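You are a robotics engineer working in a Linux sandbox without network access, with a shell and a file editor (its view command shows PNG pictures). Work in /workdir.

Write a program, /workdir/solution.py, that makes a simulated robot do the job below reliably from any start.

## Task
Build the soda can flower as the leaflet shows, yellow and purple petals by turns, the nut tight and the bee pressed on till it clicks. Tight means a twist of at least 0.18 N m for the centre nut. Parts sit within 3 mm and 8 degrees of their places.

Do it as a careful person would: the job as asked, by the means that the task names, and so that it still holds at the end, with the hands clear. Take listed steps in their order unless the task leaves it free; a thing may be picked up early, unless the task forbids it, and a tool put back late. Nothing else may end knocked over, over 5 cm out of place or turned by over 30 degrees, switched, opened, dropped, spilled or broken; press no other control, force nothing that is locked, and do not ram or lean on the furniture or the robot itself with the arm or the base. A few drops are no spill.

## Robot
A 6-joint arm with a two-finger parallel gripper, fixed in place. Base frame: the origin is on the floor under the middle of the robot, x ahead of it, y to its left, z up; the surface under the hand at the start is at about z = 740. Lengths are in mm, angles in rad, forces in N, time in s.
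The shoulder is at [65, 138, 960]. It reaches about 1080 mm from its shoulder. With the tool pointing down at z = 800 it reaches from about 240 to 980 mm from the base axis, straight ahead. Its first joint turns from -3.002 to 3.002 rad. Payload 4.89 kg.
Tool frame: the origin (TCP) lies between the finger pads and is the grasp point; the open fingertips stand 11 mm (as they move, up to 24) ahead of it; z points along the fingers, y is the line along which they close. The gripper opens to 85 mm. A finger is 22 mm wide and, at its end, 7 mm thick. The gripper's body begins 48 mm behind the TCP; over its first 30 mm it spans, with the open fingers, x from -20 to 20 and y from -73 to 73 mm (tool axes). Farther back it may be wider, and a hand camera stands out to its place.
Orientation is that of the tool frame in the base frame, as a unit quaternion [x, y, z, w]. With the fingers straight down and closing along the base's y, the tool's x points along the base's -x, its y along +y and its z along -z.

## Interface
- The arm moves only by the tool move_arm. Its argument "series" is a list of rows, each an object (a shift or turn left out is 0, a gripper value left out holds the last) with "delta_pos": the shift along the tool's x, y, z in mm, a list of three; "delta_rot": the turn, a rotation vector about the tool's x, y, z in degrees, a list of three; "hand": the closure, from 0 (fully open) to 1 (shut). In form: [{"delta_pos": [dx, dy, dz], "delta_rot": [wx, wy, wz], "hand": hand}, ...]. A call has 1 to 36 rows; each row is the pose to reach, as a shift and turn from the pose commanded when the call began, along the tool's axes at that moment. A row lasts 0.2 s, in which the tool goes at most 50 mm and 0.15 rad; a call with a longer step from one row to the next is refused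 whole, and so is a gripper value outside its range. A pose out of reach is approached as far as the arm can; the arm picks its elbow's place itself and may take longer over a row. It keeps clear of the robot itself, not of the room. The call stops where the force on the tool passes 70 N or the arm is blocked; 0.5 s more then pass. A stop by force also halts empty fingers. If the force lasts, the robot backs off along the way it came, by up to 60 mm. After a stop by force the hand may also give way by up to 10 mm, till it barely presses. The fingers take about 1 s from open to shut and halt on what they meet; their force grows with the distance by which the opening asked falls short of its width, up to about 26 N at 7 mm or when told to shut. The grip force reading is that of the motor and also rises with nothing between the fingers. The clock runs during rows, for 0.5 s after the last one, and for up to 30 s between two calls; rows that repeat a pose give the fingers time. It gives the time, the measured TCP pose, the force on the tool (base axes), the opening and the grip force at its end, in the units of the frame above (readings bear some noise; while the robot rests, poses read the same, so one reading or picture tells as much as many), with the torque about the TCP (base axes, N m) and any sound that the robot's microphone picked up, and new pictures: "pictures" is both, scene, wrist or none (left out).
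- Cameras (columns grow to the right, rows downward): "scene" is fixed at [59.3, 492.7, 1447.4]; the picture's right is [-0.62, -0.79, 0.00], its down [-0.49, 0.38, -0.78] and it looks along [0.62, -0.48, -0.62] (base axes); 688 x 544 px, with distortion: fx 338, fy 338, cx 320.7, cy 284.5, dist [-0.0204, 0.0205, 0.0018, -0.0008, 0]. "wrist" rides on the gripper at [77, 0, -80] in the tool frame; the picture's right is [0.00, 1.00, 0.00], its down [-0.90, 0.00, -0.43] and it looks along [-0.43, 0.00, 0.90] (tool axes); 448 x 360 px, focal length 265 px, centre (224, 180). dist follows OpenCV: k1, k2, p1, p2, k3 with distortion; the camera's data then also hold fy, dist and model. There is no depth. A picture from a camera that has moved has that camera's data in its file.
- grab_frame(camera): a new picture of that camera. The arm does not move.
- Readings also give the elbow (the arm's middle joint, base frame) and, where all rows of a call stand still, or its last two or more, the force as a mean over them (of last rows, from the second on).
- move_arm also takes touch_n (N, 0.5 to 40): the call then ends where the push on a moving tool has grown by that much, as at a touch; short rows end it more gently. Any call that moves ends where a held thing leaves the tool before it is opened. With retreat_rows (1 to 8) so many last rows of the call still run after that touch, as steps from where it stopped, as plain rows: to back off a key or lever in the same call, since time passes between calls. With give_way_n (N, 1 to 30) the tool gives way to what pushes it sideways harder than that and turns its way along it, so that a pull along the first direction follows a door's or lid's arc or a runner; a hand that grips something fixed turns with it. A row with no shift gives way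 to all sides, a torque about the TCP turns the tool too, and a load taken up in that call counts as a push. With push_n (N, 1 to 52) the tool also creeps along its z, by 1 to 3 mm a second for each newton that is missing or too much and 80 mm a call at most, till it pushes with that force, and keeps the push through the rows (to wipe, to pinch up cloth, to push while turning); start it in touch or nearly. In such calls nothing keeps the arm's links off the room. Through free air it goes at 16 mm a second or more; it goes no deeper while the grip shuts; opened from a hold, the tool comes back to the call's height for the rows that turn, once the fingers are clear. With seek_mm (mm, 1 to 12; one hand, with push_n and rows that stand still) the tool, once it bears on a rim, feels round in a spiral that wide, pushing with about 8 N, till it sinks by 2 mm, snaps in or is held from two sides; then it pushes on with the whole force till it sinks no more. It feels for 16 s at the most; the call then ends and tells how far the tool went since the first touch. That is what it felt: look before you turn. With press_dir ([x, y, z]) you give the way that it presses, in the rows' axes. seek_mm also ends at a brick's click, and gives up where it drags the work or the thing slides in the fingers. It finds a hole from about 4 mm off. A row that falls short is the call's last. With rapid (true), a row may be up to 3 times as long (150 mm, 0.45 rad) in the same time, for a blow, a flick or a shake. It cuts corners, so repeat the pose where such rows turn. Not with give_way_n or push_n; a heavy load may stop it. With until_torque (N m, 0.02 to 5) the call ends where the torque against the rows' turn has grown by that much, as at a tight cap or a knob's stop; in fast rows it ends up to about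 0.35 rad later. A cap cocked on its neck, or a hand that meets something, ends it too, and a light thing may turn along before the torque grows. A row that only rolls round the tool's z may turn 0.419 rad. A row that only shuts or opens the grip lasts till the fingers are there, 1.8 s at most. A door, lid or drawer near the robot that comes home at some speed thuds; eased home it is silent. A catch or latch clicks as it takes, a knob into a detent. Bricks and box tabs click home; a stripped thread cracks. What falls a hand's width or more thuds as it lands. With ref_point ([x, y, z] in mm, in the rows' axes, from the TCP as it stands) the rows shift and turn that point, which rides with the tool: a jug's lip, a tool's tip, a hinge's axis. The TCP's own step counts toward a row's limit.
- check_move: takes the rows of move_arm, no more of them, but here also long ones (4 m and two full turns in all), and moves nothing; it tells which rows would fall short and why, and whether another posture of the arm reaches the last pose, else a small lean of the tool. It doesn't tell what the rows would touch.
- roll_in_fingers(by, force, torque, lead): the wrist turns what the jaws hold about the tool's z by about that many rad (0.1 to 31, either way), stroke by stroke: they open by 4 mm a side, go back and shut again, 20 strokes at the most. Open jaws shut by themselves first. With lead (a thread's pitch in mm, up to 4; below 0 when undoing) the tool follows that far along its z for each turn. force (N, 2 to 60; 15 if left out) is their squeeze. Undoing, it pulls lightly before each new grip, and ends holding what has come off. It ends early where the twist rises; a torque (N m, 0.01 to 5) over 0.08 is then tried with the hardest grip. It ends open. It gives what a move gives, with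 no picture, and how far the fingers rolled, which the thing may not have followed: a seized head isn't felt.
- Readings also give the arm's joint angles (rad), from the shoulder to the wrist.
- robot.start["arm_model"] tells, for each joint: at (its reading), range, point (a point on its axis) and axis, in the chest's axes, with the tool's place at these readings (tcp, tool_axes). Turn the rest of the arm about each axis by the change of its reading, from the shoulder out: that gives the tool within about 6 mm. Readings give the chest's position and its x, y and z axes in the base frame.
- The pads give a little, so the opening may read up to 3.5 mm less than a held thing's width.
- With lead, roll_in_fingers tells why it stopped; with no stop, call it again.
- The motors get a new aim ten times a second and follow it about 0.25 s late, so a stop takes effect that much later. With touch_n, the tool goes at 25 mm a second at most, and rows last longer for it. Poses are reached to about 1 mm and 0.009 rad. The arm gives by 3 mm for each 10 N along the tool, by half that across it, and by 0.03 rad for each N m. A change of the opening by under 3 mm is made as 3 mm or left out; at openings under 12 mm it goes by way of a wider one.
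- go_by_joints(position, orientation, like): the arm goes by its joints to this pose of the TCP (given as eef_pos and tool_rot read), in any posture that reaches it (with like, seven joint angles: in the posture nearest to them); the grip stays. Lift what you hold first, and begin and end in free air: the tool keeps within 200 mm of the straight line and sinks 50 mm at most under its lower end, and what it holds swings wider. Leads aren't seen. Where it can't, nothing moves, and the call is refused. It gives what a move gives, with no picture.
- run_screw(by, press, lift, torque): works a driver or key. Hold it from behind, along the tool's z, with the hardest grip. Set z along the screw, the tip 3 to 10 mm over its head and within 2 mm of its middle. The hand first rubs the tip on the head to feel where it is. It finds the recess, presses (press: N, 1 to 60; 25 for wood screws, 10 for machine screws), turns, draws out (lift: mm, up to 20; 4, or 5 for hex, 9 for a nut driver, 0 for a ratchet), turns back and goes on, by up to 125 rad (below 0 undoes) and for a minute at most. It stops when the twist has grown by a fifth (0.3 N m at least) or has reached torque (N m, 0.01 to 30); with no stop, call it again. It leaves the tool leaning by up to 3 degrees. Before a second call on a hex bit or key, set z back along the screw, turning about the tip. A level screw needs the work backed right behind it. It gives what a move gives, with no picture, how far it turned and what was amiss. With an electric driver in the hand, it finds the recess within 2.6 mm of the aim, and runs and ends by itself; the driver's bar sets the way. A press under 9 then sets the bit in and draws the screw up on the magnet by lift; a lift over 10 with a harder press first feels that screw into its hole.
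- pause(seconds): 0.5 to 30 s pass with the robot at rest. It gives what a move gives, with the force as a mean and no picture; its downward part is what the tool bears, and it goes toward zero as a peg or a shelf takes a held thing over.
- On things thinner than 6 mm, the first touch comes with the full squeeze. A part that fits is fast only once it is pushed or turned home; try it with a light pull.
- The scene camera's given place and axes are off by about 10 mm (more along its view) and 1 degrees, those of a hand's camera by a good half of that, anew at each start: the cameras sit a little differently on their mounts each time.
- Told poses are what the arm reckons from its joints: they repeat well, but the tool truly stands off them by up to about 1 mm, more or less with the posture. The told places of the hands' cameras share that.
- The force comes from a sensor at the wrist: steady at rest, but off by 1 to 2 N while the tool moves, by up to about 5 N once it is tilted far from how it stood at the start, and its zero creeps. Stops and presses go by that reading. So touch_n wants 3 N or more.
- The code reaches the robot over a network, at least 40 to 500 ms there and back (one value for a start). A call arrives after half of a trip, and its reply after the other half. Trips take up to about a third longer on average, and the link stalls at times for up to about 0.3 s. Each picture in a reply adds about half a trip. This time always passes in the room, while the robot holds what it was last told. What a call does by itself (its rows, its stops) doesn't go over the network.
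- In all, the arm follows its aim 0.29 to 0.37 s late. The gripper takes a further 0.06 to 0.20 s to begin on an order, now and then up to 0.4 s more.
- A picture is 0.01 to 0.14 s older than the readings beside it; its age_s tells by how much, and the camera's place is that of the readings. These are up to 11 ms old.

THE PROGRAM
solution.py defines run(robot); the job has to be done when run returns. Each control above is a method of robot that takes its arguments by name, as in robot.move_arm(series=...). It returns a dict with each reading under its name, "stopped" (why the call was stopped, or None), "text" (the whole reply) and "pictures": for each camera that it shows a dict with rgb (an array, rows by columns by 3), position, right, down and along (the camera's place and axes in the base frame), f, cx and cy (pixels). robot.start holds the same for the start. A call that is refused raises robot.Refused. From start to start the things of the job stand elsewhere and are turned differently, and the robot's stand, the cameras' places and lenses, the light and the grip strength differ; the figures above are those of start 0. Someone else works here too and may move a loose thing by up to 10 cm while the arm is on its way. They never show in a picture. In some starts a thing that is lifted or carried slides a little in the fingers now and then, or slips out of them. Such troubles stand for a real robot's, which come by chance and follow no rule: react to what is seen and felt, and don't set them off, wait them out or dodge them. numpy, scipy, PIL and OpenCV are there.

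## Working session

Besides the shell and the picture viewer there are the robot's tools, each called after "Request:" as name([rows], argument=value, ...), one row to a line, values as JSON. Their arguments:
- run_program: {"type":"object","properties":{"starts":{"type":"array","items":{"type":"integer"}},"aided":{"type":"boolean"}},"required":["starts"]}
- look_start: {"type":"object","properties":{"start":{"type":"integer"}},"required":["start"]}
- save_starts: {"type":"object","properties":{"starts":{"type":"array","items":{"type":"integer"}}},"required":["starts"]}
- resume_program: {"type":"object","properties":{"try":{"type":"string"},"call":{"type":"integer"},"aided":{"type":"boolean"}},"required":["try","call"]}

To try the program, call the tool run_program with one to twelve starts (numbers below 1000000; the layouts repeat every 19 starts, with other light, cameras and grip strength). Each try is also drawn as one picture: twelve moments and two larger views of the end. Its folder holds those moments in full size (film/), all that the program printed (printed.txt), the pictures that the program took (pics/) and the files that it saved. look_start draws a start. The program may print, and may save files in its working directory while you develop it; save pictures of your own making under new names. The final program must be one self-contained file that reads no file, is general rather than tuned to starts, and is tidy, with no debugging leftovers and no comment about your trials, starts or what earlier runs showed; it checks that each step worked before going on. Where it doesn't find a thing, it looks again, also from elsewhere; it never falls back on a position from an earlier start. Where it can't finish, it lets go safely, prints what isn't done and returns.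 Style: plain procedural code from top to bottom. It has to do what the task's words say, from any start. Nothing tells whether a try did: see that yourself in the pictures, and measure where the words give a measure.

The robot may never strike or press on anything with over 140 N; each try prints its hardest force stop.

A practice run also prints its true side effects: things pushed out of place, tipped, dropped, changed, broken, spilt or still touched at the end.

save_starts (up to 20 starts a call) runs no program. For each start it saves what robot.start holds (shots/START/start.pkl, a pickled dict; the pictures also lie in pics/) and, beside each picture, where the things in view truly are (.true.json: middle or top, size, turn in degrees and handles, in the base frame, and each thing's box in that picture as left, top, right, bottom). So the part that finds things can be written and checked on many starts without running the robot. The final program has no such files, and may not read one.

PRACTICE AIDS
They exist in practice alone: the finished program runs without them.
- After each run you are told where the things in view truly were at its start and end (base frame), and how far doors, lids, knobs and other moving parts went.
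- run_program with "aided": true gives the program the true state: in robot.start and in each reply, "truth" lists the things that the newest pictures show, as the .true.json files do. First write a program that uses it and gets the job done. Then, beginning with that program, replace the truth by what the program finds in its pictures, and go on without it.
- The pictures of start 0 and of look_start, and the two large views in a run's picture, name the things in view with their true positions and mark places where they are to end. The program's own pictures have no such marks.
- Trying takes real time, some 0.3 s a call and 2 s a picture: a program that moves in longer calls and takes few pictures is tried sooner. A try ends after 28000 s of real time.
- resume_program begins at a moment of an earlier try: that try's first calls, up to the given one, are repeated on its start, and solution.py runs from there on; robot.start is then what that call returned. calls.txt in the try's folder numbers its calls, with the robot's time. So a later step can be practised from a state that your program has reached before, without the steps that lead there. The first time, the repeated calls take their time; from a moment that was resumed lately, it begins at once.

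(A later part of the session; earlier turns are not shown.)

```bash
cd /workdir && cat src/30_vision.py src/40_parts.py
```

```text
# ---------------------------------------------------------------- pictures

# Colours as (log red/green, log blue/green, log green), each relative to the table top.
PALETTE = {
    "table": [(0.0, 0.0, 0.1), (0.0, -0.01, -0.35), (0.01, -0.01, -0.8)],
    "white": [(0.11, 0.11, 0.3)],
    "grey": [(0.125, 0.08, -0.15), (0.12, 0.08, -0.5)],
    "wood": [(0.25, -0.17, 0.15), (0.17, -0.06, 0.25), (0.31, -0.33, -0.3), (0.2, -0.42, -0.45)],
    "yellow": [(0.2, -1.2, -0.1), (0.13, -0.62, 0.25)],
    "green": [(-0.62, -0.46, -0.2), (-0.4, -0.25, -0.9), (-0.3, -0.27, 0.0)],
    "purple": [(0.45, 0.65, -0.85), (0.3, 0.42, 0.0)],
    "brown": [(0.35, 0.0, -0.85), (0.25, 0.05, -0.7), (0.26, -0.05, -1.2)],
    "clay": [(0.62, -0.3, -0.2)],
    "black": [(0.12, 0.08, -1.55)],
}
FLAGS = {name: 1 << index for index, name in enumerate([*PALETTE, "dark", "hidden"])}
HIDDEN = FLAGS["hidden"]


def log_colours(rgb):
    red, green, blue = cv2.split(np.log(rgb.astype(np.float32) + 12))
    return cv2.merge([red - green, blue - green, green])


def table_tint(pictures):
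    """The commonest greenish tint in the pictures."""
    tints = np.concatenate([log_colours(rgb[:220:4, ::4]).reshape(-1, 3)[:, :2] for rgb in pictures])
    tint = np.median(tints[(tints[:, 0] < 0) & (tints[:, 1] < 0.05)], 0)
    return np.median(tints[np.linalg.norm(tints - tint, axis=1) < 0.06], 0)


def colour_labels(rgb):
    """Flags each pixel with its nearest colour, and as dark where it is darker than all round it."""
    colours = log_colours(cv2.GaussianBlur(rgb, (0, 0), 0.6))
    colours[..., :2] -= state.tint
    table = np.hypot(colours[..., 0], colours[..., 1]) < 0.06
    colours[..., 2] -= np.percentile(colours[table, 2], 60) if table.sum() > 500 else np.log(170)
    scale = np.float32([1.0, 0.6, 0.25])
    samples = np.float32([sample for name in PALETTE for sample in PALETTE[name]]) * scale
    owner = np.uint16([FLAGS[name] for name in PALETTE for _ in PALETTE[name]])
    nearness = (colours * scale).reshape(-1, 3) @ samples.T - (samples ** 2).sum(1) / 2
    light = cv2.GaussianBlur(rgb.max(2), (0, 0), 0.6)
    dark = light < 0.68 * cv2.morphologyEx(light, cv2.MORPH_CLOSE, disc(13))
    return owner[nearness.argmax(1)].reshape(rgb.shape[:2]) | np.uint16(FLAGS["dark"]) * dark


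def take_view(reply):
    """The wrist picture of a reply, with its colour labels and the pose of tool and camera."""
    picture = reply["pictures"]["wrist"]
    told = np.column_stack([picture["right"], picture["down"], picture["along"]])
    view = SimpleNamespace(p=np.array(reply["eef_pos"], float), R=Rotation.from_matrix(told @ CAMERA_AXES.T).as_matrix(),
                           gap=reply["finger_gap"], f=picture["f"], middle=np.array([picture["cx"], picture["cy"]]),
                           smooth=cv2.GaussianBlur(picture["rgb"].astype(np.float32), (0, 0), 0.7),
                           labels=colour_labels(picture["rgb"]))
    place_camera(view, state.mount)
    half, tip = view.gap / 2, fingertip(view.gap)
    for side in (-1, 1):
        corners = [(x, side * y, z) for x in (-12, 12) for y, z in
                   [(half - 0.7, tip + 1), (half + 8.5, tip + 1), (half + 20, tip - 50), (half - 0.7, tip - 50)]]
        pixels = np.round(project(view, view.p + np.array(corners) @ view.R.T)).astype(np.int32)
        cv2.fillConvexPoly(view.labels, cv2.convexHull(pixels), HIDDEN)
    view.labels[[0, -1]] = view.labels[:, [0, -1]] = HIDDEN
    return view


def place_camera(view, mount):
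    """Sets the view's camera by the mount's error: a shift and a turn in the camera's own axes."""
    axes = view.R @ CAMERA_AXES
    view.eye = view.p + view.R @ CAMERA_AT + axes @ mount[:3]
    view.axes = axes @ turn(mount[3:])


def in_hand(view):
    """The view in the tool's frame, for measuring what the fingers hold."""
    return SimpleNamespace(**{**vars(view), "eye": (view.eye - view.p) @ view.R, "axes": view.R.T @ view.axes})


def without_wood(view):
    """The view with the colour of wood taken out, so that light and shade on wood make no edges."""
    wooden = among(view.labels, "wood")
    wood = unit(np.median(view.smooth[wooden], 0)) if wooden.any() else np.zeros(3)
    return SimpleNamespace(**{**vars(view), "smooth": np.float32(view.smooth - (view.smooth @ wood)[..., None] * wood)})


def project(view, points):
    local = (points - view.eye) @ view.axes
    return view.middle + view.f * local[..., :2] / np.maximum(local[..., 2:], 1.0)


def on_level(view, pixels, z):
    """Where the lines of sight through these pixels meet the height z."""
    rays = np.insert((pixels - view.middle) / view.f, 2, 1.0, axis=-1) @ view.axes.T
    return view.eye + rays * (z - view.eye[2]) / np.minimum(rays[..., 2:], -0.05)


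def labels_at(view, points):
    pixels = (project(view, points) + 0.5).astype(np.int32)
    rows, columns = view.labels.shape
    return view.labels[pixels[..., 1].clip(0, rows - 1), pixels[..., 0].clip(0, columns - 1)]


def among(labels, names):
    return labels & sum(FLAGS[name] for name in names.split()) > 0


def disc(radius):
    return cv2.getStructuringElement(cv2.MORPH_ELLIPSE, (2 * radius + 1, 2 * radius + 1))


def blobs(view, names, z, least, most):
    """Middles of the patches of these colours that cover so many square mm at the height z."""
    mask = cv2.morphologyEx(among(view.labels, names).astype(np.uint8), cv2.MORPH_OPEN, np.ones((2, 2), np.uint8))
    found = []
    for contour in cv2.findContours(mask, cv2.RETR_LIST, cv2.CHAIN_APPROX_SIMPLE)[0]:
        if len(contour) > 2 and cv2.contourArea(contour, oriented=True) < 0:
            rim = on_level(view, cv2.convexHull(contour)[:, 0].astype(float), z)
            moments = cv2.moments(rim[:, :2].astype(np.float32))
            if least < moments["m00"] < most:
                found.append([moments["m10"] / moments["m00"], moments["m01"] / moments["m00"], z])
    return found


# ---------------------------------------------------------------- fitting shapes to pictures

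def colour_match(marks, positions, rotations, views):
    """For each pose, how well every group of marked points shows its colours: 0 to 1."""
    score = np.ones(len(positions))
    for points, names in marks:
        world = points @ rotations.transpose(0, 2, 1) + positions[:, None]
        labels = np.concatenate([labels_at(view, world) for view in views], 1)
        seen = np.maximum((labels != HIDDEN).sum(1), 0.5 * len(points))
        score *= 0.03 + 0.97 * among(labels, names).sum(1) / seen
    return score ** (1 / len(marks))


def pose_match(marks, pose, views):
    return colour_match(marks, pose[0][None], pose[1][None], views)[0]


def search_pose(marks, guesses, views, spread, frame=np.eye(3), tries=160):
    """Random search round the best guess; spread holds three shifts and three turns in the frame's axes."""
    positions, rotations = np.array([g[0] for g in guesses]), np.array([g[1] for g in guesses])
    best = colour_match(marks, positions, rotations, views).argmax()
    p, R = positions[best], rotations[best]
    random = np.random.default_rng(0)
    for share in (1.0, 0.7, 0.45, 0.3, 0.18):
        steps = random.normal(size=(tries, 6)) * spread * share
        steps[0] = 0
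        steps = (steps.reshape(-1, 3) @ frame.T).reshape(-1, 6)
        scores = colour_match(marks, p + steps[:, :3], turn(steps[:, 3:]) @ R, views)
        step = steps[scores >= max(np.sort(scores)[-8], scores.max() - 0.04)].mean(0)
        p, R = p + step[:3], turn(step[3:]) @ R
    return pose_match(marks, (p, R), views), (p, R)


def edge_match(curve, positions, rotations, views):
    """For each pose, how well edges near the curve run along it; directions are complex numbers, squared to drop their sense."""
    score = np.zeros(len(positions))
    for view in views:
        across = ((cv2.Sobel(view.smooth, -1, 1, 0) + 1j * cv2.Sobel(view.smooth, -1, 0, 1)) ** 2).sum(2)
        across = gaussian_filter(across / (abs(across) + 80 ** 2) * (view.labels != HIDDEN), 2)
        here, ahead = (project(view, points @ rotations.transpose(0, 2, 1) + positions[:, None]) @ [1, 1j]
                       for points in (curve[0], curve[0] + curve[1]))
        found = across[(here.imag + 0.5).astype(int).clip(0, len(across) - 1), (here.real + 0.5).astype(int).clip(0, len(across.T) - 1)]
        score -= (found * np.exp(-2j * np.angle(ahead - here))).real.mean(1)
    return score / len(views)


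def edges_near(view, points, tangents, reach):
    """The strongest edge within reach pixels across each point: its pixel, normal and weight."""
    pixels = project(view, points)
    normals = unit(project(view, points + 0.1 * tangents) - pixels)[:, ::-1] * [-1, 1]
    steps = np.arange(-reach - 1, reach + 1.01, 0.25)
    grid = (pixels[:, None] + normals[:, None] * steps[:, None]).astype(np.float32)
    profile = cv2.remap(view.smooth, grid[..., 0], grid[..., 1], cv2.INTER_CUBIC)
    slope, steps = np.linalg.norm(profile[:, 8:] - profile[:, :-8], axis=2), steps[4:-4]
    peak = (slope * np.exp(-(steps / reach) ** 2 / 2)).argmax(1)
    strength = slope[np.arange(len(peak)), peak]
    crest = (abs(steps - steps[peak][:, None]) <= 1) * np.maximum(slope - 0.6 * strength[:, None], 0) + 1e-9
    offset = (crest * steps).sum(1) / crest.sum(1)
    weight = np.clip((strength - 8) / 35, 0, 1) * (abs(steps[peak]) < reach)
    return pixels + normals * offset[:, None], normals, weight


def brightening(view, points):
    """How many pixels below these points the picture turns from dark to light."""
    steps = np.arange(-3, 3.01, 0.1)
    grid = (project(view, points)[:, None] + steps[:, None] * [0, 1]).astype(np.float32)
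    slope = np.gradient(cv2.remap(view.smooth, grid[..., 0], grid[..., 1], cv2.INTER_CUBIC).mean((0, 2)))
    peak = np.where(abs(steps) < 1.5, slope, -np.inf).argmax()
    crest = np.maximum(slope - slope[peak] / 2, 0) * (abs(steps - steps[peak]) < 1.2)
    return crest @ steps / (crest.sum() + 1e-9)


def visible_outline(outline, pose, view):
    """Points and tangents of the outline, in the base frame, that the fingers leave in view."""
    p, R = pose
    points, tangents = outline(R.T @ (view.eye - p))
    points, tangents = points @ R.T + p, tangents @ R.T
    seen = labels_at(view, points) != HIDDEN
    return points[seen], tangents[seen]


def fit_pose(outline, guess, views, spread, frame=np.eye(3), reaches=(4, 3, 2, 1.5)):
    """Fits the outline to the edges in the views; gives the share of it that lies on an edge, and the pose."""
    prior = np.kron(np.eye(2), frame) * spread
    x, pose, share = np.zeros(6), guess, 0.0
    for reach in reaches:
        rows, errors, weights = [], [], []
        for view in views:
            points, tangents = visible_outline(outline, pose, view)
            if len(points):
                pixels, normals, weight = edges_near(view, points, tangents, reach)
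                here = project(view, points)
                pull = np.stack([((project(view, points + 0.01 * e) - here) * normals).sum(1) * 100 for e in np.eye(3)], 1)
                rows.append(np.hstack([pull, np.radians(np.cross(points - pose[0], pull))]) @ prior)
                errors.append(((pixels - here) * normals).sum(1))
                weights.append(weight)
        if sum(map(len, rows)) < 12:
            return 0.0, guess
        rows, weights = np.vstack(rows), np.concatenate(weights)
        targets = np.concatenate(errors) + rows @ x
        for scale in (reach / 2, reach / 3, reach / 4, reach / 4):
            trust = weights / (1 + ((targets - rows @ x) / scale) ** 2)
            x = np.linalg.solve(rows.T * trust @ rows + np.eye(6), rows.T @ (trust * targets))
        step = prior @ x
        pose = guess[0] + step[:3], turn(step[3:]) @ guess[1]
        share = np.mean((abs(targets - rows @ x) < 0.9) & (weights > 0.15))
    return share, pose


def edge_share(outline, pose, views):
    """How much of the outline lies on edges in the views, at this very pose."""
    return fit_pose(outline, pose, views, [0.3] * 6, reaches=(1.5,))[0]


# ---------------------------------------------------------------- shapes of the parts
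# A ring part's origin is the middle of its underside. A petal's origin is the foot of its
# knob, with z up the knob and x towards the blade.

TABLE_Z, STEM_TOP, HUB_THICK, SLOT_RADIUS, DOME_HOLE = 740.0, 934.0, 14.0, 44.0, 13.0
KNOB_RADIUS, KNOB_HEIGHT = 6.27, 16.45
TAB = np.array([4.77, 2.4, -11.7])
TAB_END = TAB * UP
SLOT = np.array([5.3, 2.75])
STEM_OVER_HUB = 40.8
TAB_AIM = np.array([0.31, 0.02, 1.3])

# Blades as stations along x, with the half width and the height of the edge there.
PETAL_BLADE = ([7, 14, 22, 30, 38, 46, 54, 60, 65, 68], [5.1, 7.7, 11.6, 14.5, 16.05, 15.7, 13.2, 9.5, 5.3, 2.2],
               [3.1, 5.85, 8.45, 11.05, 13.2, 14.9, 15.85, 16.3, 16.5, 16.5])
LEAF_BLADE = ([14, 22, 30, 38, 46, 54, 60, 65], [6.5, 9.9, 12.6, 14.0, 13.6, 10.7, 7.4, 3.3],
              [4.4, 6.7, 8.8, 10.8, 12.8, 13.3, 13.6, 13.4])
SEPAL_BLADE = [13, 18, 23, 28, 33], [5.3, 6.6, 7.2, 6.9, 5.1], [3.8, 4.7, 5.7, 6.5, 6.8]


def ring(radius, z, count=12, first=0.0):
    return radius * spoke(first + np.arange(count) * 360 / count) + z * UP


def arms(radii, z, count):
    return np.vstack([ring(radius, z, count) for radius in radii])


def arc(radius, z, angles):
    return radius * spoke(angles) + z * UP, spoke(angles + 90)


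def circle(radius, z, count=28):
    return arc(radius, z, np.arange(count) * 360 / count)


def flanks(radius, heights, eye):
    """The two sides of an upright cylinder as the eye sees them."""
    aside = np.degrees(np.arccos(min(1.0, radius / np.hypot(eye[0], eye[1]))))
    points = np.array([radius * spoke(heading(eye) + s * aside) + z * UP for s in (-1, 1) for z in heights])
    return points, np.tile(UP, (len(points), 1))


def joined(*curves):
    return np.vstack([c[0] for c in curves]), np.vstack([c[1] for c in curves])


def blade(xs, across, margin=0.0, form=PETAL_BLADE):
    """Points on a blade; across runs from -1 to 1."""
    stations, halves, heights = form
    return np.array([[x, a * (np.interp(x, stations, halves) + margin), np.interp(x, stations, heights)]
                     for x in xs for a in across])


def knob_outline(eye):
    far_top = arc(KNOB_RADIUS, KNOB_HEIGHT, heading(-eye) + np.linspace(-70, 70, 11))
    near_foot = arc(KNOB_RADIUS, 0.0, heading(eye) + np.linspace(-60, 60, 7))
    return joined(far_top, near_foot, flanks(KNOB_RADIUS, np.linspace(3, 15, 7), eye))


def tab_outline(eye):
    """The edges that bound the tab as the eye sees it, as far as the knob leaves them in sight."""
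    points, tangents = [], []
    for axis, along in enumerate(np.eye(3)[[1, 0]]):
        for side in (-1, 1):
            face, facing = side * TAB * np.eye(3)[axis], side * eye[axis] > TAB[axis]
            if facing != (eye[2] < TAB[2]):
                points += [face + TAB_END + s * along * TAB for s in np.linspace(-0.55, 0.55, 7)]
                tangents += [along] * 7
            for end in (-1, 1):
                if facing and end * eye @ along < TAB @ along:
                    points += [face + end * along * TAB + z * UP for z in np.linspace(-10.5, -5, 6)]
                    tangents += [UP] * 6
    points, tangents = np.reshape(points, (-1, 3)), np.reshape(tangents, (-1, 3))
    passing = points - (eye - points) * points[:, 2:] / np.maximum(eye[2] - points[:, 2:], 1e-6)
    seen = np.hypot(passing[:, 0], passing[:, 1]) > KNOB_RADIUS + 0.8
    return points[seen], tangents[seen]


def blade_edges(xs, form=PETAL_BLADE):
    behind, points, ahead = (blade(xs + step, (-1, 1), 0.0, form) for step in (-2, 0, 2))
    return points, unit(ahead - behind)


def collar_outline(form, count, height):
    """The top of a collar and the edges of the blades round it."""
    points, tangents = blade_edges(np.arange(form[0][0], form[0][-1], 4.0), form)
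    blades = [(points @ attitude(yaw).T, tangents @ attitude(yaw).T) for yaw in np.arange(count) * 360 / count]
    return joined(*blades, circle(9, height), circle(4.4, height - 1, 16))


def blade_outline(eye):
    return blade_edges(np.linspace(14, 64, 18))


def petal_outline(eye):
    return joined(blade_edges(np.linspace(10, 64, 19)), knob_outline(eye))


def whole_petal_outline(eye):
    return joined(petal_outline(eye), tab_outline(eye))


def petal_top_outline(eye):
    """What shows of a petal's knob and blade between the fingers."""
    far_top = arc(KNOB_RADIUS, KNOB_HEIGHT, heading(-eye) + np.linspace(-60, 60, 9))
    near_foot = arc(KNOB_RADIUS, 0.0, heading(eye) + np.linspace(-50, 50, 7))
    return joined(far_top, near_foot, blade_edges(np.linspace(28, 66, 11)))


def held_petal_outline(eye):
    return joined(tab_outline(eye), petal_top_outline(eye))


def slot_outline(index):
    out, along = spoke(36 * index), spoke(36 * index + 90)
    points = [(SLOT_RADIUS + r) * out + s * SLOT[1] * along for r in (-3, -1, 1, 3) for s in (-1, 1)]
    points += [(SLOT_RADIUS + r * SLOT[0]) * out + s * along for r in (-1, 1) for s in (-0.8, 0.8)]
    return np.array(points) + (HUB_THICK - 0.9) * UP, np.array([out] * 8 + [along] * 4)


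def hub_outline(eye, free=range(10)):
    points, tangents = circle(54.65, HUB_THICK, 20)
    return joined((points - 4 * tangents, tangents), (points + 4 * tangents, tangents), *map(slot_outline, free))


def slot_window(index, eye):
    """The edges of the patch in which the eye sees through a slot."""
    middle, axes = SLOT_RADIUS * spoke(36 * index), attitude(36 * index)
    eye = (eye - middle) @ axes
    sides = [(x, s * SLOT[1], 0) for x in np.arange(-4.5, 4.6, 0.5) for s in (-1, 1)]
    ends = [(s * SLOT[0], y, 0) for y in (-1.5, -0.5, 0.5, 1.5) for s in (-1, 1)]
    along = np.array([(1.0, 0, 0)] * len(sides) + [(0, 1.0, 0)] * len(ends))
    edges = []
    for z, other in ((HUB_THICK - 1, 0), (0, HUB_THICK - 1)):
        rim = np.array(sides + ends) + z * UP
        passing = rim + (eye - rim) * (other - z) / (eye[2] - z)
        seen = (abs(passing[:, :2]) < SLOT - 0.8 * along[:, :2]).all(1)
        edges.append((rim[seen] @ axes.T + middle, along[seen] @ axes.T))
    return joined(*edges)


def raised_hub_outline(eye, free):
    """The hub against what lies below it: its rim and the windows of its free slots."""
    points, tangents = circle(54.65, HUB_THICK, 20)
    return joined(*[(points + s * tangents, tangents) for s in (-6.5, -4, 4, 6.5)], *[slot_window(index, eye) for index in free])


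def wing_points(grow, count):
    a = np.radians(np.arange(count) * 360 / count)
    return np.vstack([np.column_stack([-1.0 + grow * 7.0 * np.cos(a), side * (12.2 + grow * 10.8 * np.sin(a)),
                                       27.4 + 0 * a]) for side in (-1, 1)])


def bee_outline(eye):
    points = wing_points(1.0, 20)
    tangents = np.vstack([np.roll(wing, 1, 0) - np.roll(wing, -1, 0) for wing in np.split(points, 2)])
    return points, unit(tangents)


def tube_outline(eye):
    """A spacer seen from any side: its flanks, the end that faces the eye and the rim of the other end."""
    near, far = (16.0, 0.0) if eye[2] > 8 else (0.0, 16.0)
    return joined(flanks(8.5, np.linspace(2, 14, 6), eye), circle(4.4, near, 12), arc(8.5, near, heading(-eye) + np.linspace(-70, 70, 9)),
                  arc(8.5, far, heading(eye) + np.linspace(-70, 70, 9)))


def stand_outline(eye):
    return joined(circle(66.0, 54.0, 48), circle(57.0, 53.0, 32))


def stem_outline(eye):
    top = STEM_TOP - TABLE_Z
    return joined(flanks(4.0, top - np.arange(2, 11, 2), eye), arc(4.0, top - 0.8, heading(-eye) + np.linspace(-80, 80, 13)))


KNOB_MARKS = np.vstack([ring(3.5, z, 4) for z in (4, 9, 14)])
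ANY_BUT = {name: " ".join(other for other in PALETTE if other != name) for name in PALETTE}

HUB_FROM_AFAR = [(np.vstack([ring(33, 14), ring(50, 14, 10, 18)]), "wood"), (ring(62, 14, 20), ANY_BUT["wood"])]


def slot_match(hub, views):
    """How well the views show a slot's mouth or a knob at each of the hub's ten places."""
    mouth = np.array([(x, y, -0.5) for x in (-3, 0, 3) for y in (-1.5, 1.5)])
    seats = SLOT_RADIUS * spoke(36 * np.arange(10)) + HUB_THICK * UP
    poses = hub[0] + seats @ hub[1].T, np.array([hub[1] @ attitude(36 * index) for index in range(10)])
    return np.maximum(colour_match([(mouth, ANY_BUT["wood"] + " dark")], *poses, views),
                      colour_match([(KNOB_MARKS, "brown black")], *poses, views)).mean()


def petal_marks(colour):
    return [(KNOB_MARKS, "brown black"),
            (blade((14, 20, 27, 34, 41, 48, 54), (-0.7, -0.25, 0.25, 0.7)), colour + " white"),
            (blade((16, 24, 32, 40, 48, 56, 63), (-1, 1), 3.5), ANY_BUT[colour].replace("white", ""))]


def shape(**facts):
    """What is known of a kind of part.

    marks: groups of points with the colours that they show. outline: its edges, for an eye.
    sure: the least score that counts as a match.
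    seeds: colours, height and area of the patch that gives it away; middle: that patch's middle.
    rests: pitch, roll and height of the middle as it may lie; play: how far it may be off that.
    period: the turn after which it looks the same. bulk: spheres (x, y, z, radius) that cover it.
    width, opening, tips: how it is gripped. downs: penalty, pitch and roll for setting it down.
    """
    usual = dict(sure=0.55, middle=0 * UP, rests=[(0, 0, 0)], play=0.0, downs=[(0, 0, 0)], hull=np.zeros((1, 3)))
    return SimpleNamespace(**{**usual, **facts})


SHAPES = {
    "spacer": shape(
        marks=[(ring(7, 16), "wood yellow"), (ring(1.2, 15, 4), "dark"), (ring(19, 8), "table")],
        outline=lambda eye: joined(circle(8.5, 16), circle(4.4, 15, 16)), seeds=[("wood yellow", 9, 120, 700)],
        period=0, width=16.5, opening=34, tips=5, bulk=[(0, 0, 8, 11)]),
    "leaves": shape(
        marks=[(np.array([(s * x, y, 7) for s in (-1, 1) for x in (30, 40, 50) for y in (-6, 0, 6)]), "green white"),
               (ring(1.2, 11, 4), "dark"),
               (np.array([(x, s * y, 7) for s in (-1, 1) for x, y in ((-45, 21), (-18, 16), (0, 19), (18, 16), (45, 21))]), "table")],
        outline=lambda eye: collar_outline(LEAF_BLADE, 2, 12), seeds=[("green white", 8, 1500, 4200)],
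        period=180, width=17.9, opening=34, tips=4, bulk=[(x, 0, 6, 14) for x in range(-56, 57, 16)]),
    "calyx": shape(
        marks=[(arms((17, 23, 29), 9, 5), "green white"), (ring(1.2, 15, 4), "dark"),
               (np.vstack([ring(30, 9, 5, 36), ring(48, 9, 10)]), "table")],
        outline=lambda eye: collar_outline(SEPAL_BLADE, 5, 16), seeds=[("green white", 9, 1500, 4800)],
        period=72, width=17.7, opening=30, tips=9, bulk=[(*point, 13) for point in arms((10, 28), 6, 5)]),
    "hub": shape(
        marks=[(np.vstack([ring(28, 14), ring(46, 14, 10, 18)]), "wood yellow white"),
               (arms((42, 44, 46), 13.5, 10), "dark"), (ring(66, 7, 16), ANY_BUT["wood"])],
        outline=hub_outline, seeds=[("wood white", 12, 7500, 13000)],
        period=36, width=26, opening=42, tips=16, bulk=[(*point, 7) for point in arms((24, 37, 48), 7, 20)] + [(0, 0, 13, 14)]),
    "dome": shape(
        marks=[(arms((9, 17), 14, 8), "white grey"), (ring(1.2, 13.6, 4), "dark"), (ring(35, 8, 16), "table")],
        outline=lambda eye: joined(circle(4.4, 13.6), circle(21.5, 16)), seeds=[("white grey", 12, 1100, 3200)],
        period=0, width=52, opening=68, tips=3, bulk=[(*point, 13) for point in ring(15, 8, 6)]),
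    "nut": shape(
        marks=[(ring(10, 14), "brown"), (ring(1.2, 13.5, 4), "dark"), (ring(23, 8, 16), "table")],
        outline=lambda eye: joined(circle(13.7, 14, 36), circle(4.2, 14, 16)), seeds=[("brown black", 9, 450, 1300)],
        period=0, width=27.5, opening=44, tips=6.5, bulk=[(0, 0, 7, 15)]),
    "bee": shape(
        marks=[(wing_points(0.55, 8), "white grey"), (ring(1.8, 21, 5) + [11.6, 0, 0], "dark"),
               (ring(1.8, 21, 5) + [-9.5, 0, 0], "yellow wood"), (ring(34, 20, 16), "table")],
        outline=bee_outline, seeds=[("white yellow", 26, 120, 1300)],
        period=360, width=47.6, opening=66, tips=12, bulk=[(0, y, 22, 12) for y in (-13, 0, 13)] + [(0, 0, 8, 10)]),
    "stand": shape(
        marks=[(ring(62, 54, 24), "clay brown"), (arms((25, 45), 52, 8), "grey")],
        outline=stand_outline, seeds=[("clay", 50, 11000, 20000)], period=0,
        bulk=[(*point, 14) for z, rim in ((14, 44), (40, 52)) for point in arms((25, rim), z, 20)] + [(0, 0, z, 5) for z in range(60, 191, 10)]),
}
PETAL = dict(period=360, width=12.7, bulk=[(0, 0, 9, 8), (0, 0, -6, 6)] + [(*point, 6) for point in blade(range(16, 68, 10), (-0.6, 0.6))],
             hull=np.vstack([blade(PETAL_BLADE[0], (-1, 1)), ring(KNOB_RADIUS, 0), ring(KNOB_RADIUS, KNOB_HEIGHT),
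                             [TAB * (x, y, 1) for x in (-1, 1) for y in (-1, 1)]]))
for colour in ("yellow", "purple"):
    SHAPES[colour] = shape(
        **PETAL, marks=petal_marks(colour), outline=petal_outline, seeds=[(colour, 22, 250, 2200)], middle=np.array([38, 0, 12]),
        rests=[(3, 0, 31), (4, 0, 22), (22, 0, 10), (42, 0, -2)], play=1.0, opening=18.5, tips=8.5, downs=[(0, 22, 0)])

# Tumbled parts are gripped from a side that is to come up. turns: that side, and how far along it
# the fingers begin. leans: how the tool may lean to it. tips: height of the fingers' lowest corner.
SHAPES["petal on its side"] = shape(
    **PETAL, outline=whole_petal_outline,
    marks=[(KNOB_MARKS, "brown black"), (np.array([(x, 0, z) for x in (-2.5, 2.5) for z in (-9, -6, -3)]), "wood"),
           (np.array([(-13, 0, -10), (-13, 0, -4), (-13, 0, 13), (-13, 0, 19), (13, 0, 19), (0, 0, 26)]), "table"),
           (np.array([(x, 0, z) for x in (-9, 9) for z in (-10, -6)] + [(0, 0, -17)]), ANY_BUT["wood"])],
    seeds=[("wood", 8, 40, 330), ("brown", 8, 80, 400)], middle=2 * UP, rests=[(-13.6, roll, 6.3) for roll in (-90, 90)], play=0.3,
    sure=0.35, opening=19, turns=[(UP, 9.5)], leans=(8, 5, 2), tips=-5.2,
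    downs=[(abs(roll / 3) ** 3, 20 - abs(roll) / 2, roll) for roll in (-13, -9, -5, 5, 9, 13)] + [(200, -13.6, roll) for roll in (-90, 90)])
SHAPES["petal on edge"] = shape(
    **{**PETAL, "width": 2.0}, outline=whole_petal_outline, seeds=[], opening=15, downs=[(0, -13.6, roll) for roll in (-90, 90)])
SHAPES["overturned petal"] = shape(
    **{**PETAL, "width": 9.6}, outline=lambda eye: joined(blade_outline(eye), tab_outline(eye)),
    marks=[(blade((16, 24, 32, 40, 48, 56), (-0.6, 0, 0.6)), "white grey wood"), (ring(1.5, -9, 4), "wood white"),
           (ring(5.5, 9, 8), "brown black wood"), (blade((20, 30, 40, 50, 60, 72), (-1, 1), 4.5), "table")],
    seeds=[("white grey", 5, 700, 2200)], middle=np.array([38, 0, 12]), rests=[(0, 180, 4.5)], play=0.3,
    opening=17, turns=[(spoke(90), -5), (spoke(-90), -5)], leans=(20, 12, 28), tips=-2,
    downs=[(abs(roll) - 90, -13.6, roll) for roll in (-115, -105, -95, 95, 105, 115)])
SHAPES["spacer on its side"] = shape(
    marks=[(np.vstack([ring(5, z, 4, 45) for z in (2.5, 13.5)]), "wood yellow"), (ring(0.8, 0, 3), "dark wood"),
           (np.array([(x, 0, z) for x in (-15, 15) for z in (-5, 8, 21)] + [(0, 0, -9), (0, 0, 25)]), "table")],
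    outline=tube_outline, seeds=[("wood yellow", 9, 120, 700)], middle=8 * UP, rests=[(0, 90, 8.5)], period=180,
    sure=0.62, width=16.5, opening=30, turns=[(UP, 0.5), (-UP, -15.5)], leans=(30, 22, 38), tips=-6.7, bulk=[(0, 0, 8, 11)],
    downs=[(0, 0, 0), (0, 0, 180), (200, 0, 90)], hull=np.vstack([ring(8.5, 0), ring(8.5, 16)]))

# A flat part that lies upside down is gripped with the hand laid low, swung over and let fall from its edge.
for kind, height, radius, edge, leans in (("nut", 14, 36, -13, [68]), ("dome", 16, 38, -15, [68]), ("leaves", 13.5, 68, -13, [64, 55, 46])):
    upright = SHAPES[kind]
    SHAPES["overturned " + kind] = shape(
        marks=upright.marks, outline=upright.outline, seeds=upright.seeds, rests=[(0, 180, height)], period=upright.period,
        width=upright.width, opening=upright.opening, bulk=upright.bulk, hull=ring(radius, 0),
        turns=[(spoke(side), edge) for side in range(0, 360, upright.period or 20)], leans=leans, tips=2.5 - height,
        downs=[(5 * size, pitch, 0) for size in range(47, 75, 3) for pitch in (-size, size)])
```

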